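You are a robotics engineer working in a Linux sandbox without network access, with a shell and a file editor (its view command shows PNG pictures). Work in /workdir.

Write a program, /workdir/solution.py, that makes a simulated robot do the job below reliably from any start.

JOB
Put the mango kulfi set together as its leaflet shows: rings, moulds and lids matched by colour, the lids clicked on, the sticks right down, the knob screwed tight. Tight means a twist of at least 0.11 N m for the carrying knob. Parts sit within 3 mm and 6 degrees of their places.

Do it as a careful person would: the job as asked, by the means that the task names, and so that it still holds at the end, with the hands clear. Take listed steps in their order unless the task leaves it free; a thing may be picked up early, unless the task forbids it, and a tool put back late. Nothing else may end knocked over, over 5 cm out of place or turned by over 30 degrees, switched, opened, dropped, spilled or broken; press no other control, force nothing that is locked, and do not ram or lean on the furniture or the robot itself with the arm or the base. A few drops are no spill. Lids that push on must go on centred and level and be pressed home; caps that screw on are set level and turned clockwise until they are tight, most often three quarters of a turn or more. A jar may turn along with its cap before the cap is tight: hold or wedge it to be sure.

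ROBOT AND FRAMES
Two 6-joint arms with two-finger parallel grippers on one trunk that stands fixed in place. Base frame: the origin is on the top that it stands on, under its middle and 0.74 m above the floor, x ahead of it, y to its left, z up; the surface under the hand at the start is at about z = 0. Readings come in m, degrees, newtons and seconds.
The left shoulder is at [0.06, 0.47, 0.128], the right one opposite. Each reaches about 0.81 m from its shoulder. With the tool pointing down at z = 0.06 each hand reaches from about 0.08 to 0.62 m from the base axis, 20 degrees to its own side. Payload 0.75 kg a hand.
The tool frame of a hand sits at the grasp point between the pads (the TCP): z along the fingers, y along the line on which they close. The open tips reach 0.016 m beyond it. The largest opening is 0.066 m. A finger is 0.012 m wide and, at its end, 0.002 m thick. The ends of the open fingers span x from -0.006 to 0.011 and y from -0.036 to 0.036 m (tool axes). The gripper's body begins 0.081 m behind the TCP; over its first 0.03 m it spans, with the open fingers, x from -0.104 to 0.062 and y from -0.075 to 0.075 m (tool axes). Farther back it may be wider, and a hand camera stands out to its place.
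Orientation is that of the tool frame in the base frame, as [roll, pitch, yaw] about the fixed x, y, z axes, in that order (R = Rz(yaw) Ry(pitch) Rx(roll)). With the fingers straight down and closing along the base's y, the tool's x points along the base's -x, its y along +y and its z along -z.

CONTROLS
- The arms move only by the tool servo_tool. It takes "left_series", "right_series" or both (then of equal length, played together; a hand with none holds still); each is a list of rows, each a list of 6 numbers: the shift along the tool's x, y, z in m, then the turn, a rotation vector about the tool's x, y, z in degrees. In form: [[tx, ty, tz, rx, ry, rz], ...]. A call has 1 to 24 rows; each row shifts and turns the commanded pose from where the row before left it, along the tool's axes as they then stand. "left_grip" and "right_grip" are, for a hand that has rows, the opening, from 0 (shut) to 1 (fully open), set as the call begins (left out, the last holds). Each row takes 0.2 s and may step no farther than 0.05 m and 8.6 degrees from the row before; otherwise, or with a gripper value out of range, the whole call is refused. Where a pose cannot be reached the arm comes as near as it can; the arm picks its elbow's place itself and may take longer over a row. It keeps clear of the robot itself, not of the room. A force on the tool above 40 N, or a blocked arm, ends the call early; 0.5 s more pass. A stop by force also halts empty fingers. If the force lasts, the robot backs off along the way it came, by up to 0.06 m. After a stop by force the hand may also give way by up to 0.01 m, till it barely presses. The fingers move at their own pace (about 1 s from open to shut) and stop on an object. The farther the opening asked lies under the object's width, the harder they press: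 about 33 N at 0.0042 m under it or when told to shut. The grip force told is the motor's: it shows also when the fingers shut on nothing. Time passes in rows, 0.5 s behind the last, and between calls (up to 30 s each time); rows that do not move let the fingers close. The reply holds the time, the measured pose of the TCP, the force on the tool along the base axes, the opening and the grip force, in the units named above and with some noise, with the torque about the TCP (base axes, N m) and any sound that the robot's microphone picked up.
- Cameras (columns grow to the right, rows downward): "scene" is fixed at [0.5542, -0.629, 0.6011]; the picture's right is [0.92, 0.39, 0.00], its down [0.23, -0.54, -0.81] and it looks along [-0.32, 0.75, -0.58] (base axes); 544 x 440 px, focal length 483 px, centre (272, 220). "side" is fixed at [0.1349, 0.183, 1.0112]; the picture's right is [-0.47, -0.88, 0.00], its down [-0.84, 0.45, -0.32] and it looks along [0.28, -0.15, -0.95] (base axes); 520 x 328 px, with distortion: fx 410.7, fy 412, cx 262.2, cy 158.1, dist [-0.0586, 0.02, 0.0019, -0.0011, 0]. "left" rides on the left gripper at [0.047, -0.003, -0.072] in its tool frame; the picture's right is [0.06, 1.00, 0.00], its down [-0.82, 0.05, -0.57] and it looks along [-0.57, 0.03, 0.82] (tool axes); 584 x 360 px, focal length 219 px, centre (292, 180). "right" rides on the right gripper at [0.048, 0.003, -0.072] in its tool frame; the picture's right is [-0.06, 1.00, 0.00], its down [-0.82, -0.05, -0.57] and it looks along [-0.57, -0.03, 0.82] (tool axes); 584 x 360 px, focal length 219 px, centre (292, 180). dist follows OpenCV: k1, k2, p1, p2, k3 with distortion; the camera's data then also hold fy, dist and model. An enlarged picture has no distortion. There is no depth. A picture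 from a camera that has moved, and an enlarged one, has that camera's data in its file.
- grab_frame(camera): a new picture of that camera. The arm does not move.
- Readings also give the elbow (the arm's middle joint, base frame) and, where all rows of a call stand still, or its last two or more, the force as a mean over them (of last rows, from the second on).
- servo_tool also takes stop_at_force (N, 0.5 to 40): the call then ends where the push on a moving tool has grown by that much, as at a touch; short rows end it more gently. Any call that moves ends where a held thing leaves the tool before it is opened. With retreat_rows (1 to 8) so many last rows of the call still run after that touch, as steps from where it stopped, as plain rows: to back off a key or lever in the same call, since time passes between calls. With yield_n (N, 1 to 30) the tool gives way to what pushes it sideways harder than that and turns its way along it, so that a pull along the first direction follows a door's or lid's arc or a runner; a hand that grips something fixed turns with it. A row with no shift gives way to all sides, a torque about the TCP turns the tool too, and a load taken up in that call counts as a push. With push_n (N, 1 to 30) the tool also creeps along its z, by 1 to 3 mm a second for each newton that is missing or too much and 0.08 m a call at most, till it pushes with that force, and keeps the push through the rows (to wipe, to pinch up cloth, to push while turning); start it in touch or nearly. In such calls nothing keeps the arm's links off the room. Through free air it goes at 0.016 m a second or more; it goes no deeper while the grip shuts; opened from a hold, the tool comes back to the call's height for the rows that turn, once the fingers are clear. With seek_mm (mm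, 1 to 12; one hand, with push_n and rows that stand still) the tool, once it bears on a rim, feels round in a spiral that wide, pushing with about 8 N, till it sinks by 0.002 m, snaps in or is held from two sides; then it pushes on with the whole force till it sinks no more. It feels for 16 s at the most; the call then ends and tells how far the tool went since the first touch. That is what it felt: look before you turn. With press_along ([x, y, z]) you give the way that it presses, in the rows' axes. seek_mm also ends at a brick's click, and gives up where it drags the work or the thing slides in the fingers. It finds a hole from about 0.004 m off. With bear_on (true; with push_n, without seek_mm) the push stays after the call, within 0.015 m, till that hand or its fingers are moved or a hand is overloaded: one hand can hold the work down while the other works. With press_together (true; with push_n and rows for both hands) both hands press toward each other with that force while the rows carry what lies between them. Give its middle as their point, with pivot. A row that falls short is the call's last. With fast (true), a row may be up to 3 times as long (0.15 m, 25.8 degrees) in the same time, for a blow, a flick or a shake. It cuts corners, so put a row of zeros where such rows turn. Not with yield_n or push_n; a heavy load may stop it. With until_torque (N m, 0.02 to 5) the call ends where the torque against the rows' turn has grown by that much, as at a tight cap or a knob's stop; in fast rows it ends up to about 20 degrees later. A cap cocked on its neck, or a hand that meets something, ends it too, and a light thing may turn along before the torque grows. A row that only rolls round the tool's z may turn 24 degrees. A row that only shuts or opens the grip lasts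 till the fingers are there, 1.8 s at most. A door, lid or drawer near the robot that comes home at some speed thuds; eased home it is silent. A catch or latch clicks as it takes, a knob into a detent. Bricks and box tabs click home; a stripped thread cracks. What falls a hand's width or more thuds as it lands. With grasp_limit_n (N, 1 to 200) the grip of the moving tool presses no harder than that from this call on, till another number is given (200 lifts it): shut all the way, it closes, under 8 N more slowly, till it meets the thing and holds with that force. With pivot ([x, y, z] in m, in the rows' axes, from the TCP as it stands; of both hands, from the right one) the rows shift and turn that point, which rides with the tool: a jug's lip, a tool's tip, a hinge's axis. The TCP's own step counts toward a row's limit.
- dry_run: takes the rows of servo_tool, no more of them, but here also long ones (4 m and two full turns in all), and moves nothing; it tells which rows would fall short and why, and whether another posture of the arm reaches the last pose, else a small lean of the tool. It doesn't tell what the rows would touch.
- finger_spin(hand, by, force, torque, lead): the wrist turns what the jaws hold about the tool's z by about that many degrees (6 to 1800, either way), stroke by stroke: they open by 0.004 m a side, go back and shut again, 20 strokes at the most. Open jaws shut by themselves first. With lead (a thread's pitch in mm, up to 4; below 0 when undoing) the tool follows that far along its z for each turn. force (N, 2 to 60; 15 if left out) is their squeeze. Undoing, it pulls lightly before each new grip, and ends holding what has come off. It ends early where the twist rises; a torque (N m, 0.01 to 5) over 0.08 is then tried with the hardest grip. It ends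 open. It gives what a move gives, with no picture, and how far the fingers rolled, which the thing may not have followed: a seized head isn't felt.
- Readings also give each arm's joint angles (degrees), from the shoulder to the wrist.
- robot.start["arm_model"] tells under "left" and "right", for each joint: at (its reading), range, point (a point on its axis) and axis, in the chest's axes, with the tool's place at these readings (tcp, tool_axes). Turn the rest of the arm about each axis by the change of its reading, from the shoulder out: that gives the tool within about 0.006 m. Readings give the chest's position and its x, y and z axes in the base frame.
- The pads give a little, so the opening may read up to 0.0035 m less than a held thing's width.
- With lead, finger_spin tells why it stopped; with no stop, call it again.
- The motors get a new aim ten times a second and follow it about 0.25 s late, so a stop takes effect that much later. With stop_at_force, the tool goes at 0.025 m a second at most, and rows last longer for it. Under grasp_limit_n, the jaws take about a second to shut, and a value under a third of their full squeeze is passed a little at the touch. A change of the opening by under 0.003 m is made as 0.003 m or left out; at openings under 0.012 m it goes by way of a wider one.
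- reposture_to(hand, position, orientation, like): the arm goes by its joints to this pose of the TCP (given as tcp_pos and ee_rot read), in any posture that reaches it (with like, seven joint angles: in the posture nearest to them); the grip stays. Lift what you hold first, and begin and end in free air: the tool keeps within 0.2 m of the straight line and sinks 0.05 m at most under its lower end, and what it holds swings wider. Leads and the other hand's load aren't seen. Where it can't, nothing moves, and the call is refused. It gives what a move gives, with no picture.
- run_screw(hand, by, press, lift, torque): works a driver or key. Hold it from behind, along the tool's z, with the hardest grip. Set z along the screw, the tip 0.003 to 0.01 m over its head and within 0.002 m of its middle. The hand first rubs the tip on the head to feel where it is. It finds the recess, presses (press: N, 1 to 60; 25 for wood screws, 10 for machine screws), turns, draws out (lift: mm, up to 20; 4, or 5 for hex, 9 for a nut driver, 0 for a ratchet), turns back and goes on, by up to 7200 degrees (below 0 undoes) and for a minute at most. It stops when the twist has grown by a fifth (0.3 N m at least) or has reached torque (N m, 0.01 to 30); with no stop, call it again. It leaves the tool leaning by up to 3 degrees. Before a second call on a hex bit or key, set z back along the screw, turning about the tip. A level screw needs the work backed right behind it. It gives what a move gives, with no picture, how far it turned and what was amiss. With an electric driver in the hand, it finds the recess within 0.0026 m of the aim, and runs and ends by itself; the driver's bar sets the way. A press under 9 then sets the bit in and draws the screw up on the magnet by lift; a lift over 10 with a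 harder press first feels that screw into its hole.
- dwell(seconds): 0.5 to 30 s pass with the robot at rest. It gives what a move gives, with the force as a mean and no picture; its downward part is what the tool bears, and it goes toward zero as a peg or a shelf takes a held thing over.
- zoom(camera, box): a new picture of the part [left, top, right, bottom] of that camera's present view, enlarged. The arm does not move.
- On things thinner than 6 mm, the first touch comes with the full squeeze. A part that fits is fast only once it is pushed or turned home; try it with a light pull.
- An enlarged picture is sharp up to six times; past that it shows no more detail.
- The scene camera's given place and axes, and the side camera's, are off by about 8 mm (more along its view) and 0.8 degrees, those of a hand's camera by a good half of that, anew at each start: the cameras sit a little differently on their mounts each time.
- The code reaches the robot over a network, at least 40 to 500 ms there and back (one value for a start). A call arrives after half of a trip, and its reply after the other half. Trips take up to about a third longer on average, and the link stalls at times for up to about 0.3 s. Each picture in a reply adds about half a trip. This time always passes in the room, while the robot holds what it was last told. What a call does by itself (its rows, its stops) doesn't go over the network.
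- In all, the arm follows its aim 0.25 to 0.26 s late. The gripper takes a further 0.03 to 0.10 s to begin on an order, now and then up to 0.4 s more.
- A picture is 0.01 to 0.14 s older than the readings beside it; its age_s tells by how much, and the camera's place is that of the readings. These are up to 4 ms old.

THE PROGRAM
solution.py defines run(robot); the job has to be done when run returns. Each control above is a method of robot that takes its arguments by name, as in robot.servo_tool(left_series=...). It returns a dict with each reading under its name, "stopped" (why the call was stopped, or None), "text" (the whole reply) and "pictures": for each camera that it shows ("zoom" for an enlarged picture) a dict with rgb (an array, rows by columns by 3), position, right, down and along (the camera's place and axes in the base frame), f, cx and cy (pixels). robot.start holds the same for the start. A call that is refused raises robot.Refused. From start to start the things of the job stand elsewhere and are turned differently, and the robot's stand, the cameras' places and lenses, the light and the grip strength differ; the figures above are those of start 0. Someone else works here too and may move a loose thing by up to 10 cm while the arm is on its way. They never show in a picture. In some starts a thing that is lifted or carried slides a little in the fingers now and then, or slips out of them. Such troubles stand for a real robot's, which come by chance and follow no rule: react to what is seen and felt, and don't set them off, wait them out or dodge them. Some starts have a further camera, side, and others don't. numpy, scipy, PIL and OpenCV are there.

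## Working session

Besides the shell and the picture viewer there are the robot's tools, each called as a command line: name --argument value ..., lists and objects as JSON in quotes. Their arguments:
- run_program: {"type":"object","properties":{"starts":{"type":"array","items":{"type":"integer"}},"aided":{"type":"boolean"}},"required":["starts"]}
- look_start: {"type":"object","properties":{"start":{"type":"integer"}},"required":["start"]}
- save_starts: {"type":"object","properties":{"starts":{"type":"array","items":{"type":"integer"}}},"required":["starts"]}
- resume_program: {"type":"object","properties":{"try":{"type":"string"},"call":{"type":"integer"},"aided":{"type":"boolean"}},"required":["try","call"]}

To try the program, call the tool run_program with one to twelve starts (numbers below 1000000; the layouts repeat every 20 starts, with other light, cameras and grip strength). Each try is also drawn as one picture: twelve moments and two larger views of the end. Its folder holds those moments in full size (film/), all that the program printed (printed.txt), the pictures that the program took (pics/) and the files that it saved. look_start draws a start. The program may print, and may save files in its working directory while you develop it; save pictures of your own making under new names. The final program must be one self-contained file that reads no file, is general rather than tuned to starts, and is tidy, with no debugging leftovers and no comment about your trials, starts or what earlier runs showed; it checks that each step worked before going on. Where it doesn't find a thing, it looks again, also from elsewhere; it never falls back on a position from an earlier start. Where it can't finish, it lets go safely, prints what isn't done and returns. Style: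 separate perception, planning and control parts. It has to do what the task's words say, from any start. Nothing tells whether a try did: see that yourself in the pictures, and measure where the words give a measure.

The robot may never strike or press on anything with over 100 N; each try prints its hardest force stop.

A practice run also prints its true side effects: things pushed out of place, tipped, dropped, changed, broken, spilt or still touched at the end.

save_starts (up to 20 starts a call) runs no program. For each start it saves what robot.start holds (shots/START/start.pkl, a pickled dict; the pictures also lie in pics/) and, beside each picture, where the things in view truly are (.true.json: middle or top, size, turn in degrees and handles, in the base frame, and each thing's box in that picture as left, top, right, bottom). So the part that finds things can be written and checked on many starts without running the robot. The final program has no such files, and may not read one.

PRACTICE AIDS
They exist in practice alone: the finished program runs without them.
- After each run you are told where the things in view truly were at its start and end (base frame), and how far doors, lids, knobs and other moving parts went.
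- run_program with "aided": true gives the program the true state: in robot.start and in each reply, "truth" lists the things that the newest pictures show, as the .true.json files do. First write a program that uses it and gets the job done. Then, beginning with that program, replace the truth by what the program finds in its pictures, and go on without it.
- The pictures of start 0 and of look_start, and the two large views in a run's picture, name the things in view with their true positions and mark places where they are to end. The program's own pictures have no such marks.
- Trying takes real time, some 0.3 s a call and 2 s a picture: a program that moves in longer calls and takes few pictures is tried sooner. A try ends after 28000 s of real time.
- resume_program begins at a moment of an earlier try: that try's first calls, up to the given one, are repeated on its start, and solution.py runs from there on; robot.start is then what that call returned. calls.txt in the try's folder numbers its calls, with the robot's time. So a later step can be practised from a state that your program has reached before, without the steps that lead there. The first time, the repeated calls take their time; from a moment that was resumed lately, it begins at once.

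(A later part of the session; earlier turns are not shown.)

```bash
cd /workdir; cat src/00_doc.txt src/10_geometry* src/20_parts* src/30_picture*
```

```text
"""Puts the mango kulfi set together: moulds into their rings, lids on, sticks in, knob screwed tight.

The arms' readings are some millimetres and degrees off, so the hands' cameras keep one joint estimate of the
arms' errors and of every part's pose, by fitting the parts' outlines to the edges in their pictures. The stand
is first slid to where both hands reach over it; the left hand then fits the moulds and the knob, and the right
hand the lids and the sticks.
"""
from contextlib import suppress
from functools import partial

import cv2
import numpy as np
from scipy import ndimage
from scipy.spatial.transform import Rotation

MM = 1e-3
DEG = np.pi / 180
UP = np.array([0.0, 0.0, 1.0])
HANDS = ("left", "right")


class Trouble(Exception):
    """A step did not work."""


def other_hand(hand):
    return HANDS[1 - HANDS.index(hand)]


# ======================================================================================
# Geometry
# ======================================================================================

def rotation(vector):
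    return cv2.Rodrigues(np.asarray(vector, float))[0]


def rotvec(matrix):
    return Rotation.from_matrix(matrix).as_rotvec()


def pose(position=(0, 0, 0), axes=None):
    result = np.eye(4)
    result[:3, 3] = position
    if axes is not None:
        result[:3, :3] = axes
    return result


def inverse(frame):
    return pose(-frame[:3, :3].T @ frame[:3, 3], frame[:3, :3].T)


def carry(frame, points):
    return np.asarray(points) @ frame[:3, :3].T + frame[:3, 3]


def raised(frame, height):
    return pose(height * UP) @ frame


def unit(vectors):
    vectors = np.asarray(vectors, float)
    return vectors / np.maximum(np.linalg.norm(vectors, axis=-1, keepdims=True), 1e-12)


def polar(radius, angle):
    return np.array([radius * np.cos(angle), radius * np.sin(angle), 0.0])


def lattice(xs, ys, zs):
    return np.stack(np.meshgrid(xs, ys, zs, indexing="ij"), axis=-1)


def bearing(vector):
    return np.arctan2(vector[1], vector[0])


def wrapped(angle):
    return (angle + np.pi) % (2 * np.pi) - np.pi


def swing(start, end):
    """The shortest rotation that takes one direction to another."""
    axis = np.cross(start, end)
    return rotation(unit(axis) * np.arctan2(np.linalg.norm(axis), start @ end))


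def tilt_of(frame):
    return np.arccos(np.clip(frame[2, 2], -1, 1))


def gap(goal, frame):
    """Shift and turn, in base axes, from a frame to a goal."""
    return np.r_[goal[:3, 3] - frame[:3, 3], rotvec(goal[:3, :3] @ frame[:3, :3].T)]


def between(start, end, share):
    step = share * gap(end, start)
    return pose(start[:3, 3] + step[:3], rotation(step[3:]) @ start[:3, :3])


def spread(shift, turn):
    """Six standard deviations from millimetres and degrees, each one number or three."""
    return np.maximum(np.r_[np.ones(3) * shift * MM, np.ones(3) * turn * DEG], 1e-5)


class Chain:
    """The nominal kinematics of one arm."""

    JOINTS = [0, 1, 3, 4, 5, 6]

    def __init__(self, start, hand):
        model, chest = start["arm_model"][hand], np.array(start["chest position"])
        self.zero = np.array(model["at"])[self.JOINTS] * DEG
        self.limits = np.array(model["range"])[self.JOINTS] * DEG
        self.points = np.array(model["point"])[self.JOINTS] + chest
        self.axes = unit(np.array(model["axis"])[self.JOINTS])
        self.tool = pose(model["tcp"] + chest, Rotation.from_matrix(np.transpose(model["tool_axes"])).as_matrix())
        self.shoulder = self.points[1]
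        self.span = np.linalg.norm(np.diff(self.points[[1, 2, 4]], axis=0), axis=1).sum()
        self.hand_length = np.linalg.norm(self.tool[:3, 3] - self.points[4])

    def screws(self, joints):
        """The tool's pose, and a point and the direction of each joint's axis."""
        frame, points, axes = np.eye(4), [], []
        for point, axis, angle in zip(self.points, self.axes, joints - self.zero):
            points.append(carry(frame, point))
            axes.append(frame[:3, :3] @ axis)
            turn = rotation(axis * angle)
            frame = frame @ pose(point - turn @ point, turn)
        return frame @ self.tool, np.array(points), np.array(axes)

    def forward(self, joints):
        return self.screws(joints)[0]

    def jacobian(self, joints):
        tool, points, axes = self.screws(joints)
        return np.vstack([np.cross(axes, tool[:3, 3] - points).T, axes.T])

    def solve(self, goal, joints):
        """The joints near the given ones that bring the tool to a pose, or as near as may be."""
        for _ in range(60):
            jacobian = self.jacobian(joints)
            step = np.linalg.solve(jacobian.T @ jacobian + 1e-5 * np.eye(6),
                                   jacobian.T @ gap(goal, self.forward(joints)))
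            joints = joints + step * min(1.0, 0.25 / max(abs(step).max(), 1e-9))
            if abs(step).max() < 1e-6:
                break
        return joints


# ======================================================================================
# The parts of the set and the fingers
# ======================================================================================

RING_COLOURS = ("blue", "green", "yellow", "red", "white")  # clockwise, seen from above
RING_CIRCLE = 56 * MM
RING_TOP = 80 * MM
STAND_RADIUS = 86 * MM
LID_TOP = 16 * MM
TRAY_FLOOR = 4 * MM
SEAT_HEIGHT = {"mould": 14 * MM, "lid": 70 * MM, "stick": 4 * MM, "knob": 81.3 * MM}  # over the host's underside
DEPTH = {"mould": 66 * MM, "lid": 12 * MM, "stick": 88 * MM, "knob": 12.2 * MM}  # how far a part goes into its place
THREAD = 7.1 * MM  # how far the knob goes down from resting on the stud to being tight
PITCH = 1.25 * MM
RESTING = {"lid": 1.7 * MM, "knob": THREAD}  # how far over its seat a part rests till it is pressed or turned

# Half cross-sections (radius, height) in millimetres, anticlockwise.
PROFILES = {
    "stand": [(0, 0), (85.6, 0), (85.6, 9.9), (12, 9.9), (12, 80), (3.75, 80), (3.75, 93.5), (0, 93.5)],
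    "ring": [(20.1, 69.6), (27, 69.6), (27, 80), (20.1, 80)],
    "mould": [(0, 0), (11, 0), (18.5, 66), (22.5, 66), (18.7, 69), (17.6, 82), (15.4, 82), (9, 2), (0, 2)],
    "socket": [(13.5, 0), (15.5, 0), (15.5, 18), (13.5, 18)],
    "lid": [(19, 0), (22, 0), (21.6, 16.1), (8.5, 16.1), (8.5, 22), (5.6, 22), (3.5, 14), (18, 14)],
    "stick": [(0, 0), (2.96, 0), (2.96, 130), (0, 130)],
    "holder": [(3.6, 0), (7.65, 0), (6.9, 30), (3.6, 30)],
    "knob": [(0, 0), (11.6, 0), (11.6, 14), (6.9, 26), (6.9, 66), (15.7, 74), (15.7, 86.4), (14.5, 88), (0, 88)],
}

PAD = np.array([2.5, 0, 10]) * MM  # the point between the fingertips at which parts are held
FINGERTIP = np.array([7, 0, 16]) * MM  # the point between the corners that touch first when the hand leans

# One finger in the tool frame, in millimetres; y counts from its inner face.
FINGER_EDGES = [((8, 2.4, 16), (13.4, 15.4, -12)), ((8, 0, 16), (-1.7, 0, 16)), ((-1.7, 0, 16), (-19.4, 5.1, -30))]
FINGER_HULLS = [
    [(8, 0, 16), (-2, 0, 16), (8, 2.6, 16), (17, 25, -30), (-19, 25, -30), (-19, 3, -30), (20, 0, -30)],
    [(19, 16, -26), (24, 22, -34), (33, 26, -44), (32, 26, -60), (22, 3, -62), (-19, 3, -30), (-19, 26, -30), (-5, 3, -66)],
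]


class Solid:
    """A turned shape of one colour, whose axis is parallel to the z of the thing it belongs to."""

    def __init__(self, shape, colour, offset=(0, 0, 0)):
        self.profile = np.array(PROFILES[shape]) * MM
        self.colour, self.offset = colour, np.array(offset, float)
        side = np.roll(self.profile, -1, axis=0) - self.profile
        self.normals = unit(side[:, ::-1] * [1, -1])
        low, high = self.profile.min(axis=0), self.profile.max(axis=0)
        self.middle = self.offset + (low[1] + high[1]) / 2 * UP
        self.extent = np.hypot(high[0], (high[1] - low[1]) / 2)

    def edges(self, eye, spacing):
        """Rows of point, tangent, outward normal and an outline flag for the edges that face an eye."""
        eye = eye - self.offset
        distance, towards = np.hypot(eye[0], eye[1]) + 1e-9, bearing(eye)
        found = []

        def add(radius, height, angle, along, normal, outline):
            cos, sin = np.cos(angle), np.sin(angle)
            tangent = (-sin, cos, 0) if along is None else (along[0] * cos, along[0] * sin, along[1])
            found.append(np.stack(np.broadcast_arrays(
                radius * cos, radius * sin, height, *tangent, normal[0] * cos, normal[0] * sin, normal[1], outline), 1))

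        for k, (radius, height) in enumerate(self.profile):
            before, after = self.normals[k - 1], self.normals[k]
            if radius > 0:
                angle = np.linspace(0, 2 * np.pi, max(10, int(2 * np.pi * radius / spacing)), endpoint=False)
                first, second = (normal[0] * (distance * np.cos(angle - towards) - radius)
                                 + normal[1] * (eye[2] - height) > 0 for normal in (before, after))
                convex = before[0] * after[1] > before[1] * after[0]
                keep = convex & ((first ^ second) | (first & second & (before @ after < 0.6)))
                add(radius, height, angle[keep], None, unit(before + after), (first ^ second)[keep])
            if after[0] > 0.1:
                cosine = (radius - after[1] / after[0] * (eye[2] - height)) / distance
                side = self.profile[(k + 1) % len(self.profile)] - self.profile[k]
                count = int(np.linalg.norm(side) / spacing + 0.5)
                share = (np.arange(count) + 0.5) / max(count, 1)
                for sign in (1, -1) if abs(cosine) < 1 else ():
                    add(radius + share * side[0], height + share * side[1],
                        towards + sign * np.arccos(cosine), unit(side), after, True)
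        rows = np.concatenate(found)
        rows[:, :3] += self.offset
        return rows

    def hides(self, eye, points):
        """Whether this solid lies between an eye and each of some points."""
        rays = points - eye
        near = np.linalg.norm(np.cross(unit(rays), self.middle - eye), axis=1) < self.extent
        hidden = np.zeros(len(points), bool)
        (x, y, z), (dx, dy, dz) = eye - self.offset, rays[near].T[:, :, None]
        (r0, z0), (r1, z1) = self.profile.T, np.roll(self.profile, -1, axis=0).T
        with np.errstate(divide="ignore", invalid="ignore"):
            share = (z0 - z) / dz
            radius = np.hypot(x + share * dx, y + share * dy)
            hit = (z0 == z1) & ((radius - r0) * (radius - r1) < 0) & (share > 0) & (share < 1)
            slope = (r1 - r0) / (z1 - z0)
            level = r0 + slope * (z - z0)
            a, b = dx * dx + dy * dy - (slope * dz) ** 2, x * dx + y * dy - level * slope * dz
            root = np.sqrt(b * b - a * (x * x + y * y - level * level))
            for share in ((-b - root) / a, (-b + root) / a):
                hit |= ((z + share * dz - z0) * (z + share * dz - z1) < 0) & (share > 0) & (share < 1)
        hidden[near] = hit.any(axis=1)
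        return hidden


class Thing:
    """A part. It belongs at `home` on its host; it now rides on a parent (table, hand or part) at about `seat`."""

    def __init__(self, kind, colour, host=None):
        self.kind, self.colour, self.name = kind, colour, f"{colour} {kind}"
        self.host, self.home = host, SEAT_HEIGHT.get(kind, 0) * UP + (ring_place(colour) if kind == "mould" else 0)
        self.body = [Solid(kind, colour)]
        if kind == "stand":
            self.body += [Solid("ring", ring, ring_place(ring)) for ring in RING_COLOURS]
        self.rest = {"mould": [Solid("socket", None)], "stick": [Solid("holder", "grey")]}.get(kind, [])
        self.height = self.body[0].profile[:, 1].max()
        self.radius = self.body[0].profile[:, 0].max()
        self.parent, self.seat, self.pivot = None, None, 0.0
        self.on_tray = kind != "stand"  # still as it was laid out

    @property
    def solids(self):
        return self.body + self.rest if self.on_tray else self.body

    @property
    def in_set(self):
        return self.kind == "stand" or isinstance(self.parent, Thing)


def ring_place(colour):
    return polar(RING_CIRCLE, -72 * DEG * RING_COLOURS.index(colour))


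def finger_points(points, opening, side):
    return (np.array(points) * MM + [0, opening / 2, 0]) * [1, side, 1]


def finger_edges(opening):
    """Rows like those of Solid.edges for the fingertips."""
    rows = []
    for side in (1, -1):
        middle = finger_points((5, 5, 0), opening, side)
        for edge in FINGER_EDGES:
            start, end = finger_points(edge, opening, side)
            for share in np.linspace(0.15, 0.85, 10):
                point = start + share * (end - start)
                rows.append([*point, *unit(end - start), *unit(point - middle), 1])
    return np.array(rows)


# ======================================================================================
# Perception: pictures
# ======================================================================================

def ramp(values, low, high):
    return np.clip((values - low) / (high - low), 0, 1)


def sample(image, pixels):
    """Bilinear samples of an image at an array of (column, row) places."""
    flat = pixels.reshape(-1, 2).astype(np.float32)
    grid = np.resize(flat, (len(flat) // 1024 + 1, 1024, 2))
    values = cv2.remap(image, grid, None, cv2.INTER_LINEAR, borderMode=cv2.BORDER_CONSTANT)
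    return values.reshape(-1, *image.shape[2:])[:len(flat)].reshape(pixels.shape[:-1] + image.shape[2:])


class Picture:
    """One picture of a hand's camera, with the joints and the opening at which it was taken."""

    def __init__(self, shot, hand, joints, opening):
        self.hand, self.joints, self.opening = hand, joints, opening
        self.focal, self.centre = shot["f"], np.array([shot["cx"], shot["cy"]]) - 0.5
        self.image = cv2.GaussianBlur(shot["rgb"].astype(np.float32), (0, 0), 0.7)
        self.clear = np.ones(self.image.shape[:2], np.float32)
        self.grain = self._edge_directions()
        self.colours = self._colour_maps()

    def _edge_directions(self):
        """The edge direction as a doubled angle, fading where there is no clear edge."""
        across, down = (cv2.Sobel(np.sqrt(self.image), cv2.CV_32F, dx, 1 - dx) / 8 for dx in (1, 0))
        xx, yy, xy = (cv2.GaussianBlur((a * b).sum(axis=2), (0, 0), 1.0)
                      for a, b in ((across, across), (down, down), (across, down)))
        return np.dstack([xx - yy, 2 * xy]) / (xx + yy + 0.03)[..., None]

    def _colour_maps(self):
        """For each colour, how well every pixel matches it, from 0 to 1."""
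        top, bottom = self.image.max(axis=2), self.image.min(axis=2)
        neutral = (bottom > 0.72 * top) & (top > 65) & (top < 235)
        cast = np.median(self.image[neutral], axis=0) if neutral.sum() > 500 else np.full(3, 120.0)
        balanced = (self.image * (cast.mean() / cast) ** 0.7 / 255).astype(np.float32)
        hue, chroma, value = cv2.split(cv2.cvtColor(balanced, cv2.COLOR_RGB2HSV))
        value = value * 255 / np.percentile(top[:len(top) // 2], 50)

        def tone(middle, width, least):
            return ramp(-abs((hue - middle + 180) % 360 - 180), -1.5 * width, -0.7 * width) \
                * ramp(chroma, least, least + 0.15) * ramp(value, 0.2, 0.35)

        pale = ramp(-chroma, -0.35, -0.2)
        return {"red": tone(0, 10, 0.25), "yellow": tone(48, 8, 0.35), "green": tone(130, 28, 0.15),
                "blue": tone(216, 16, 0.25), "bamboo": tone(35, 12, 0.25), "wood": tone(27, 11, 0.2),
                "white": pale * ramp(value, 0.7, 1.4), "grey": pale * ramp(-value, -1.1, -0.5),
                "black": ramp(-value, -0.75, -0.35), "steel": pale}

    def project(self, points):
        """Pixels of points that are given in the camera's frame."""
        return self.centre + self.focal * points[..., :2] / np.maximum(points[..., 2:], 1e-3)

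    def trace(self, frame, rows):
        """Pixels and outward picture normals of edge rows, given the frame that takes them to the camera."""
        pixels = self.project(carry(frame, rows[:, :3]))
        along = unit(self.project(carry(frame, rows[:, :3] + 1e-4 * rows[:, 3:6])) - pixels)
        normals = along[:, ::-1] * [1, -1]
        outward = self.project(carry(frame, rows[:, :3] + 1e-4 * rows[:, 6:9])) - pixels
        return pixels, normals * np.where((normals * outward).sum(axis=1) < 0, -1, 1)[:, None]

    def mask(self, hulls):
        """Leave out the border and what some convex hulls, given in the camera's frame, cover."""
        covered = np.zeros(self.clear.shape, np.uint8)
        for hull in hulls:
            cv2.fillConvexPoly(covered, cv2.convexHull(self.project(hull).round().astype(np.int32)), 1)
        covered[[0, -1]] = covered[:, [0, -1]] = 1
        self.clear = (cv2.distanceTransform(1 - covered, cv2.DIST_L2, 3) > 2 + self.focal / 150).astype(np.float32)

    def likeness(self, pixels, normals, outline, colour):
        """Per edge sample: how well an edge runs there, and how well it bounds a colour."""
        grain = sample(self.grain, pixels)
        edge = grain[..., 0] * (normals[:, 0] ** 2 - normals[:, 1] ** 2) + grain[..., 1] * 2 * normals.prod(axis=1)
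        inside, outside = (sample(self.colours[colour], pixels + side * normals) for side in (-1.5, 2.5))
        return edge, inside - 0.7 * outside * outline

    def find_edges(self, pixels, normals, reach):
        """The offset along each normal to the likeliest edge within reach, and that edge's contrast."""
        offsets = np.arange(-reach - 1, reach + 1.01, 0.5)
        line = pixels[:, None] + offsets[:, None] * normals[:, None]
        beside = (normals[:, ::-1] * [1, -1])[:, None]
        shades = sum(sample(self.image, line + side * beside) for side in (-1, 0, 1)) / 3
        contrast = np.linalg.norm(shades[:, 2:] - shades[:, :-2], axis=2)
        before, here, after = contrast[:, :-2], contrast[:, 1:-1], contrast[:, 2:]
        merit = ((here >= before) & (here > after)) * np.minimum(here, 30) * np.exp(-(offsets[2:-2] / reach) ** 2)
        best = np.arange(len(pixels)), merit.argmax(axis=1)
        fine = 0.25 * (before - after)[best] / np.minimum((before - 2 * here + after)[best], -1e-6)
        return offsets[2:-2][best[1]] + np.clip(fine, -0.5, 0.5), here[best] * (merit[best] > 0)
```

```bash
cd /workdir; cat src/40_world* src/45_sight*
```

```text
# ======================================================================================
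# Perception: the joint estimate of the arms' errors and the parts' poses
# ======================================================================================

ARM_DOUBT = {"mount": spread(3, 0.5), "joints": np.array([1, 1, 1, 3, 3, 3]) * DEG,
             "slop": spread(0.3, 0.1), "eye": spread(7, 0.5)}
HELD = spread((2, 1, 2), (2, 4, 0))
SEATED = spread((1.5, 1.5, 3), (2, 2, 0))
HANGING = spread((1.5, 1.5, 0), (1, 1, 0))  # the play of a mould in its ring
LEAST_SCORE = {"stand": 0.9, "mould": 0.6, "lid": 0.6, "stick": 0.42, "knob": 0.5}
SUPPORTED = 0.5  # the least share of a part's visible edges that a picture has to confirm


class Belief:
    """A Gaussian over named groups of six small displacements."""

    def __init__(self):
        self.slots, self.mean, self.cov = {}, np.zeros(0), np.zeros((0, 0))

    def __getitem__(self, key):
        return self.mean[self.slots[key]]

    def copy(self):
        twin = Belief()
        twin.slots, twin.mean, twin.cov = dict(self.slots), self.mean.copy(), self.cov.copy()
        return twin

    def reset(self, key, doubt, value=0.0):
        if key not in self.slots:
            self.slots[key] = slice(len(self.mean), len(self.mean) + 6)
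            self.mean, self.cov = np.pad(self.mean, (0, 6)), np.pad(self.cov, (0, 6))
        slot = self.slots[key]
        self.mean[slot] = value
        self.cov[slot] = self.cov[:, slot] = 0
        self.cov[slot, slot] = np.diag(doubt ** 2)

    def blur(self, key, doubt):
        self.cov[self.slots[key], self.slots[key]] += np.diag(doubt ** 2)


class Match:
    """Points of a part (or, with no part, of the fingers) and the edges at which a picture shows them."""

    def __init__(self, thing, picture, frame, rows, reach):
        pixels, self.normals = picture.trace(frame, rows)
        offsets, contrast = picture.find_edges(pixels, self.normals, reach)
        self.thing, self.picture, self.points = thing, picture, rows[:, :3]
        self.pixels = pixels + offsets[:, None] * self.normals
        self.weights = ramp(contrast, 3, 20) * np.where(rows[:, 9] > 0, 1.0, 0.6)
        self.support = np.mean((abs(offsets) < 1 + picture.focal / 600) & (contrast > 5))

    def misfit(self, frame):
        return ((self.picture.project(carry(frame, self.points)) - self.pixels) * self.normals).sum(axis=1)


class World:
    """Where the hands and the parts truly are. Frames come with their twists per unknown."""

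    def __init__(self, start):
        self.belief, self.things = Belief(), []
        self.chains = {hand: Chain(start, hand) for hand in HANDS}
        self.joints, self.openings, self.eyes = {}, {}, {}
        for hand in HANDS:
            shot = start["pictures"][hand]
            axes = Rotation.from_matrix(np.column_stack([shot["right"], shot["down"], shot["along"]])).as_matrix()
            self.eyes[hand] = inverse(read_pose(start, hand)) @ pose(shot["position"], axes)
            for name, doubt in ARM_DOUBT.items():
                self.belief.reset((hand, name), doubt)

    # ---- frames

    def _nudged(self, frame, twists, key, about=(0, 0, 0)):
        frame, value = frame @ pose(about), self.belief[key]
        axes, frame = frame[:3, :3], frame @ pose(value[:3], rotation(value[3:]))
        twist = np.block([[axes, np.cross(frame[:3, 3], axes.T).T], [np.zeros((3, 3)), axes]])
        return frame @ pose(-np.array(about)), {**twists, key: twist}

    def _mount(self, hand):
        return self._nudged(np.eye(4), {}, (hand, "mount"), self.chains[hand].shoulder)

    def _frame(self, owner):
        if owner is None:
            return np.eye(4), {}
        if isinstance(owner, Thing):
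            frame, twists = self._frame(owner.parent)
            return self._nudged(frame @ owner.seat, twists, owner, owner.pivot * UP)
        mount, twists = self._mount(owner)
        tool, points, axes = self.chains[owner].screws(self.joints[owner] + self.belief[owner, "joints"])
        points, axes = carry(mount, points), axes @ mount[:3, :3].T
        twists[owner, "joints"] = np.vstack([np.cross(points, axes).T, axes.T])
        return self._nudged(mount @ tool, twists, (owner, "slop"))

    def _camera(self, hand):
        frame, twists = self._nudged(*self._frame(hand), (hand, "eye"))
        return frame @ self.eyes[hand], twists

    def pose_of(self, owner):
        """The true pose of a hand's tool or of a part."""
        return self._frame(owner)[0]

    def camera(self, hand):
        return self._camera(hand)[0]

    def camera_of(self, picture):
        """Where an earlier picture was taken, by what is known now."""
        present, self.joints[picture.hand] = self.joints[picture.hand], picture.joints
        camera, self.joints[picture.hand] = self.camera(picture.hand), present
        return camera

    def joints_for(self, hand, goal, near):
        """The joint readings at which a hand's tool truly has a pose."""
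        slop, offsets = self.belief[hand, "slop"], self.belief[hand, "joints"]
        nominal = inverse(self._mount(hand)[0]) @ goal @ inverse(pose(slop[:3], rotation(slop[3:])))
        return self.chains[hand].solve(nominal, near + offsets) - offsets

    def put(self, thing, parent, frame, doubt, pivot=0.0):
        """Note that a part is at about a pose, and what it moves with from now on."""
        thing.seat, thing.parent, thing.pivot = inverse(self.pose_of(parent)) @ frame, parent, pivot
        self.belief.reset(thing, doubt)
        if thing not in self.things:
            self.things.append(thing)

    def loosen(self, thing, doubt, pivot=0.0):
        self.put(thing, thing.parent, self.pose_of(thing), doubt, pivot)

    def shift(self, thing, frame):
        """Free a part that stands on the table, and start it from another pose."""
        offset = inverse(thing.seat) @ frame
        self.belief.reset(thing, doubt_on_table(thing), np.r_[offset[:3, 3], rotvec(offset[:3, :3])])

    def forget(self, thing):
        if thing in self.things:
            self.things.remove(thing)

    # ---- fitting to pictures

    def begin(self, pictures):
        """Make ready to read the pictures that a hand has just taken."""
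        hand = pictures[0].hand
        self.belief.reset((hand, "slop"), ARM_DOUBT["slop"])
        for name in ("mount", "joints"):
            self.belief.blur((hand, name), 0.02 * ARM_DOUBT[name])
        own, others = ([carry(inverse(self.camera(hand)) @ self.pose_of(each), finger_points(hull, self.openings[each], side))
                        for side in (1, -1) for hull in FINGER_HULLS] for each in (hand, other_hand(hand)))
        for picture in pictures:
            picture.mask(own + [hull for hull in others if hull[:, 2].min() > 0.05])

    def visible_edges(self, picture):
        """For each part in view: the frame from it to the camera, and the rows of its visible edges."""
        to_camera = inverse(self.camera(picture.hand))
        frames = {thing: to_camera @ self.pose_of(thing) for thing in self.things}
        owners, rows = [], []
        for thing, frame in frames.items():
            eye = inverse(frame)[:3, 3]
            for solid in (solid for solid in thing.solids if solid.colour):
                found = solid.edges(eye, max(0.8 * MM, 4 * np.linalg.norm(solid.middle - eye) / picture.focal))
                points = carry(frame, found[:, :3])
                rows.append(found[(points[:, 2] > 0.03) & (sample(picture.clear, picture.project(points)) > 0.5)])
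                owners += [self.things.index(thing)] * len(rows[-1])
        if not owners:
            return {}
        owners, rows = np.array(owners), np.concatenate(rows)
        points = rows[:, :3] + 0.3 * MM * rows[:, 6:9]
        for index, frame in enumerate(frames.values()):
            points[owners == index] = carry(frame, points[owners == index])
        shown = np.ones(len(rows), bool)
        for thing, frame in frames.items():
            back = inverse(frame)
            for solid in thing.solids:
                shown &= ~solid.hides(back[:3, 3], carry(back, points))
        return {thing: (frame, rows[shown & (owners == index)]) for index, (thing, frame) in enumerate(frames.items())
                if np.sum(shown & (owners == index)) >= 12}

    def _matches(self, pictures, reach, things, fingers):
        matches = []
        for picture in pictures:
            seen = {thing: edges for thing, edges in self.visible_edges(picture).items() if thing in things}
            if fingers:
                seen[None] = (inverse(self.camera(picture.hand)) @ self.pose_of(picture.hand),
                              finger_edges(picture.opening))
            scale = (picture.focal / pictures[0].focal) ** 0.7
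            matches += [Match(thing, picture, frame, rows, round(reach * scale)) for thing, (frame, rows) in seen.items()]
        return matches

    def _solve(self, matches, prior, tolerances):
        """Robust Gauss-Newton steps, one per tolerance (pixels), from the present mean."""
        belief, known = self.belief, np.linalg.inv(prior.cov)
        for tolerance in tolerances:
            normal, pull = known.copy(), known @ (prior.mean - belief.mean)
            for match in matches:
                camera, moves = self._camera(match.picture.hand)
                frame, twists = self._frame(match.thing or match.picture.hand)
                misfit = match.misfit(inverse(camera) @ frame)
                points = carry(frame, match.points)
                x, y, depth = carry(inverse(camera), points).T
                slant = -(match.normals[:, 0] * x + match.normals[:, 1] * y) / depth
                slope = (np.column_stack([match.normals, slant]) * (match.picture.focal / depth)[:, None]) \
                    @ camera[:3, :3].T
                motion = np.zeros((6, len(belief.mean)))
                for sign, group in ((1, twists), (-1, moves)):
                    for key, twist in group.items():
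                        motion[:, belief.slots[key]] += sign * twist
                wrench = np.hstack([slope, np.cross(points, slope)])
                weights = match.weights / (1 + (misfit / tolerance) ** 2) / max(1.0, tolerance)
                normal += motion.T @ (wrench.T @ (wrench * weights[:, None])) @ motion
                pull -= motion.T @ (wrench.T @ (weights * misfit))
            belief.mean = belief.mean + np.linalg.solve(normal, pull)
        cov = np.linalg.inv(normal)
        belief.cov = (cov + cov.T) / 2

    def track(self, pictures, things=None, fingers=False, reaches=(5, 3, 2, 2)):
        """Fit the estimate to the edges in pictures of one hand; returns the matches that hold."""
        prior, things = self.belief.copy(), self.things if things is None else things
        for reach in reaches:
            self._solve(self._matches(pictures, reach, things, fingers), prior, [reach / 4] * 3)
        matches = [match for match in self._matches(pictures, 2, things, fingers) if match.support > SUPPORTED]
        self._solve(matches, prior, [0.5] * 2)
        return matches

    def fuse(self, matches, prior):
        """Refit settled matches under an earlier belief; parts that then disagree have been moved."""
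        fitted = self.belief.mean.copy()
        parts = [match.thing for match in matches if match.thing and match.thing.parent is None]
        while True:
            self.belief.mean = fitted.copy()
            self._solve(matches, prior, [50, 10, 3, 1, 0.5, 0.5])
            change = self.belief.mean - prior.mean
            misfits = {match.thing: np.median(abs(match.misfit(
                inverse(self.camera(match.picture.hand)) @ self.pose_of(match.thing))))
                for match in matches if match.thing in parts}
            if not parts or (max(misfits.values()) < 0.8 and change @ np.linalg.solve(prior.cov, change) < 150):
                return
            moved = max(parts, key=misfits.get)
            parts = [thing for thing in parts if thing is not moved]
            prior.reset(moved, doubt_on_table(moved), fitted[prior.slots[moved]])

    # ---- detection

    def find_fingers(self, picture):
        """Find how the camera sits on its hand, by the open fingertips."""
        hand, rows = picture.hand, finger_edges(picture.opening)
        frame = inverse(self.eyes[hand])
        _, normals = picture.trace(frame, rows)
        steps = np.arange(-16, 16.1, 1.0) * MM
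        shifts = lattice(steps, steps, steps).reshape(-1, 3)
        edge, colour = picture.likeness(picture.project(carry(frame, rows[:, :3] - shifts[:, None])),
                                        normals, 1.0, "black")
        best = shifts[(edge + colour).mean(axis=1).argmax()]
        self.belief.reset((hand, "eye"), ARM_DOUBT["eye"], np.r_[best, 0, 0, 0])
        return bool(self.track([picture], things=[], fingers=True))

    def scores(self, picture, solids, frame, shifts):
        """How well a picture shows some solids at a frame that is moved by each of some small shifts."""
        camera = self.camera(picture.hand)
        to_camera = inverse(camera) @ frame
        eye, centre = inverse(to_camera)[:3, 3], carry(to_camera, solids[0].middle)
        if centre[2] < 0.04 or abs(picture.project(centre) - picture.centre).max() > 1.6 * picture.focal:
            return np.zeros(shifts.shape[:-1])
        total = seen = count = 0
        for solid in (solid for solid in solids if solid.colour):
            rows = solid.edges(eye, max(4 * MM, 4 * np.linalg.norm(centre) / picture.focal))
            for other in solids:
                rows = rows[~other.hides(eye, rows[:, :3] + 0.3 * MM * rows[:, 6:9])]
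            pixels = picture.project(carry(to_camera, rows[:, :3]) + (shifts @ camera[:3, :3])[..., None, :])
            edge, colour = picture.likeness(pixels, picture.trace(to_camera, rows)[1], rows[:, 9], solid.colour)
            clear = sample(picture.clear, pixels)
            total = total + np.stack([(edge * clear).sum(axis=-1), (colour * clear).sum(axis=-1)])
            seen, count = seen + clear.sum(axis=-1), count + len(rows)
        means = np.maximum(total / np.maximum(seen, 0.75 * count + 1), 0)
        return np.sqrt(means[0] * means[1])

    def score_map(self, picture, solids, frame, xs, ys):
        """The scores of some solids at a frame that is shifted to each place of a grid on the table."""
        scores, tile = np.zeros((len(xs), len(ys))), max(1, int(30 * MM / (xs[1] - xs[0])))
        for i in range(0, len(xs), tile):
            for j in range(0, len(ys), tile):
                places = lattice(xs[i:i + tile], ys[j:j + tile], [0])[:, :, 0]
                middle = places.mean(axis=(0, 1))
                scores[i:i + tile, j:j + tile] = self.scores(picture, solids, pose(middle) @ frame, places - middle)
        return scores

    def find_held(self, picture, thing, count):
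        """The likeliest poses of a held part that may have slid and turned between the fingers."""
        tool, frame = self.pose_of(thing.parent), self.pose_of(thing)
        pad, steps, angles = carry(tool, PAD), np.arange(-16, 17) * MM, np.arange(-30, 31, 2) * DEG
        shifts = lattice(steps, [0], steps)[:, 0] @ tool[:3, :3].T
        turned = [pose(pad, rotation(angle * tool[:3, 1])) @ pose(-pad) @ frame for angle in angles]
        scores = np.array([self.scores(picture, thing.body, each, shifts) for each in turned])
        return [pose(shifts[i, j]) @ turned[k] for k, i, j in peaks(scores, 2, count)]

    def try_out(self, picture, thing, frame, doubt):
        """How much of a part a picture confirms if it is fitted from a pose, and where it then is; changes nothing."""
        kept = self.belief, thing.seat
        self.belief = self.belief.copy()
        self.put(thing, thing.parent, frame, doubt, thing.pivot)
        support = sum(match.support for match in self.track([picture], [thing]))
        fitted = inverse(self.pose_of(thing.parent)) @ self.pose_of(thing)
        self.belief, thing.seat = kept
        return support, self.pose_of(thing.parent) @ fitted

    def grid(self, picture, centre, radius):
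        step = 1.3 * np.linalg.norm(self.camera(picture.hand)[:3, 3] - centre) / picture.focal
        offsets = np.arange(-radius, radius + step, step)
        return centre[0] + offsets, centre[1] + offsets

    def find_upright(self, picture, thing, centre, radius, count=1):
        """The best places, with their scores, where a part stands on a tray near a centre."""
        xs, ys = self.grid(picture, centre, radius)
        scores = self.score_map(picture, thing.solids, pose(TRAY_FLOOR * UP), xs, ys)
        found = []
        for _ in range(count):
            i, j = np.unravel_index(scores.argmax(), scores.shape)
            if scores[i, j] > LEAST_SCORE[thing.kind]:
                found.append((pose((xs[i], ys[j], TRAY_FLOOR)), scores[i, j]))
            scores[np.hypot(xs[:, None] - xs[i], ys - ys[j]) < 25 * MM] = 0
        return found

    def find_stand(self, picture, stand, centre, radius):
        """The stand's pose near a centre, from its coloured rings and what they hold, or None."""
        xs, ys = self.grid(picture, centre, radius + RING_CIRCLE)
        step, maps = xs[1] - xs[0], {}
        to_stand = inverse(self.pose_of(stand)) if stand in self.things else None
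        for colour in RING_COLOURS:
            solids = [Solid("ring", colour)] + [
                Solid(thing.kind, colour, (to_stand @ self.pose_of(thing))[2, 3] * UP) for thing in self.things
                if thing.colour == colour and isinstance(thing.parent, Thing)]
            maps[colour] = self.score_map(picture, solids, np.eye(4), xs, ys)
        slack = int(5 * MM / step) + 1
        widened = {colour: ndimage.maximum_filter(scores, 2 * slack + 1) for colour, scores in maps.items()}
        best = (0, None, None)
        for yaw in np.arange(0, 360, 4) * DEG:
            total = sum(ndimage.shift(widened[colour], -(rotation(yaw * UP) @ ring_place(colour))[:2] / step, order=0)
                        for colour in RING_COLOURS)
            if total.max() > best[0]:
                best = (total.max(), yaw, np.unravel_index(total.argmax(), total.shape))
        if best[0] < LEAST_SCORE["stand"]:
            return None
        model, seen, weights = [], [], []
        for colour in RING_COLOURS:
            place = np.array([xs[best[2][0]], ys[best[2][1]], 0]) + rotation(best[1] * UP) @ ring_place(colour)
            scores = maps[colour] * (np.maximum(abs(xs[:, None] - place[0]), abs(ys - place[1])) < (slack + 1) * step)
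            i, j = np.unravel_index(scores.argmax(), scores.shape)
            model.append(complex(*ring_place(colour)[:2]))
            seen.append(complex(xs[i], ys[j]))
            weights.append(scores[i, j] ** 4)
        model, seen, weights = np.array(model), np.array(seen), np.array(weights) / np.sum(weights)
        yaw = np.angle(weights @ ((seen - weights @ seen) * np.conj(model - weights @ model)))
        middle = weights @ (seen - model * np.exp(1j * yaw))
        return pose((middle.real, middle.imag, 0), rotation(yaw * UP))


def peaks(scores, reach, count):
    """The indices of the highest local maxima of an array, best first."""
    places = np.argwhere((scores == ndimage.maximum_filter(scores, 2 * reach + 1)) & (scores > 0))
    return places[np.argsort(-scores[tuple(places.T)])[:count]]


def doubt_on_table(thing):
    if thing.kind == "stand":
        return spread((20, 20, 0), (0, 0, 10))
    return spread((20, 20, 0), 0) if thing.on_tray else spread((20, 20, 3), (2, 2, 0))


def read_pose(reply, hand):
    return pose(reply[f"{hand}_tcp_pos"], Rotation.from_euler("xyz", reply[f"{hand}_ee_rot"], degrees=True).as_matrix())



# ======================================================================================
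# Perception: reading a view
# ======================================================================================

NEARBY = 40 * MM  # how far off a part may seem while an arm's errors are not yet known
CERTAIN = 0.72  # the share of its visible edges that has to confirm a new find
ASTRAY = 130 * MM  # how far someone may have moved a part
CREEP = spread((0.8, 0.8, 0), (0, 0, 0.8))  # how far the stand may give between two looks
CELL = 2 * MM
TABLE = lattice(np.arange(0, 0.6, CELL), np.arange(-0.3, 0.3, CELL), [0])[:, :, 0]


class Sight:
    """Keeps the world up to date from the pictures of the hands."""

    def __init__(self, world, stand):
        self.world, self.stand = world, stand
        self.bare = np.zeros(TABLE.shape[:2], bool)  # the cells of TABLE that have nothing on them but the stand

    def _place(self, picture, thing, radius, found):
        """Where a picture shows a part: near its last place or, if it has none, anywhere below the hand."""
        world = self.world
        if thing in world.things:
            centre = world.pose_of(thing)[:3, 3]
        else:
            centre, radius = world.pose_of(picture.hand)[:3, 3] * [1, 1, 0], 0.2
        if thing.kind == "stand":
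            return world.find_stand(picture, thing, centre, radius)
        taken = {other: world.pose_of(other) for other in world.things if other is not thing and other.parent is None}
        places = [frame for frame, _ in world.find_upright(picture, thing, centre, radius, 5)
                  if all(np.linalg.norm(frame[:2, 3] - spot[:2, 3]) > max(other.radius, 20 * MM)
                         for other, spot in {**taken, **found}.items())]
        if thing.kind == "stick":
            places.sort(key=lambda frame: np.linalg.norm(frame[:3, 3] - centre))
        return places[0] if places else None

    def search(self, picture, things, radius=NEARBY):
        """Look for standing parts afresh; returns those that the picture confirms."""
        world, found = self.world, {}
        world.begin([picture])
        for thing in things:
            frame = self._place(picture, thing, radius, found)
            if frame is not None:
                found[thing] = frame
        for thing in found:
            thing.on_tray &= radius == NEARBY or thing.kind == "stick"  # what has been moved may stand beside its tray
        fresh = [thing for thing in found if thing not in world.things]
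        for thing in fresh:
            world.put(thing, None, found[thing], doubt_on_table(thing))
        prior = world.belief.copy()
        for thing, frame in found.items():
            world.shift(thing, frame)
        matches = world.track([picture], list(found), fingers=picture.opening > 0.06, reaches=(6, 5, 3, 2, 2))
        matches = [match for match in matches if match.support > CERTAIN or match.thing is None]
        seen = {match.thing for match in matches} - {None}
        for thing in found.keys() - seen:
            world.belief.mean[prior.slots[thing]] = prior[thing]
            if thing in fresh:
                world.forget(thing)
        world.fuse(matches, prior)
        return seen

    def _refit_held(self, picture, thing):
        """Free a held part, and start it from the pose that the picture bears out best."""
        world = self.world
        best = world.pose_of(thing)
        most = world.try_out(picture, thing, best, HELD)[0] + 0.08
        for frame in world.find_held(picture, thing, 8) if most < 0.93 else ():
            support, frame = world.try_out(picture, thing, frame, HELD)
            if support > most:
                most, best = support, frame
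        world.put(thing, thing.parent, best, HELD, thing.pivot)

    def follow(self, picture, held=None):
        """Refit all parts, a held one afresh; returns those that the picture confirms."""
        world = self.world
        world.begin([picture])
        world.belief.blur(self.stand, CREEP)
        if held:
            self._refit_held(picture, held)
        matches = world.track([picture], fingers=picture.opening > 0.06)
        seen = {match.thing for match in matches} - {None}
        gone = [thing for thing, (_, rows) in world.visible_edges(picture).items()
                if thing not in seen and thing.parent is None and len(rows) > 40]
        return seen | self.search(picture, gone, ASTRAY) if gone else seen

    def map_table(self, pictures):
        """Note where pictures show the bare table, and that there is nothing else under the stand."""
        for picture in pictures:
            pixels = picture.project(carry(inverse(self.world.camera_of(picture)), TABLE))
            self.bare |= sample(picture.colours["wood"] * picture.clear, pixels) > 0.4
        self.bare |= np.linalg.norm(TABLE - self.world.pose_of(self.stand)[:3, 3], axis=-1) < STAND_RADIUS + 4 * MM
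```

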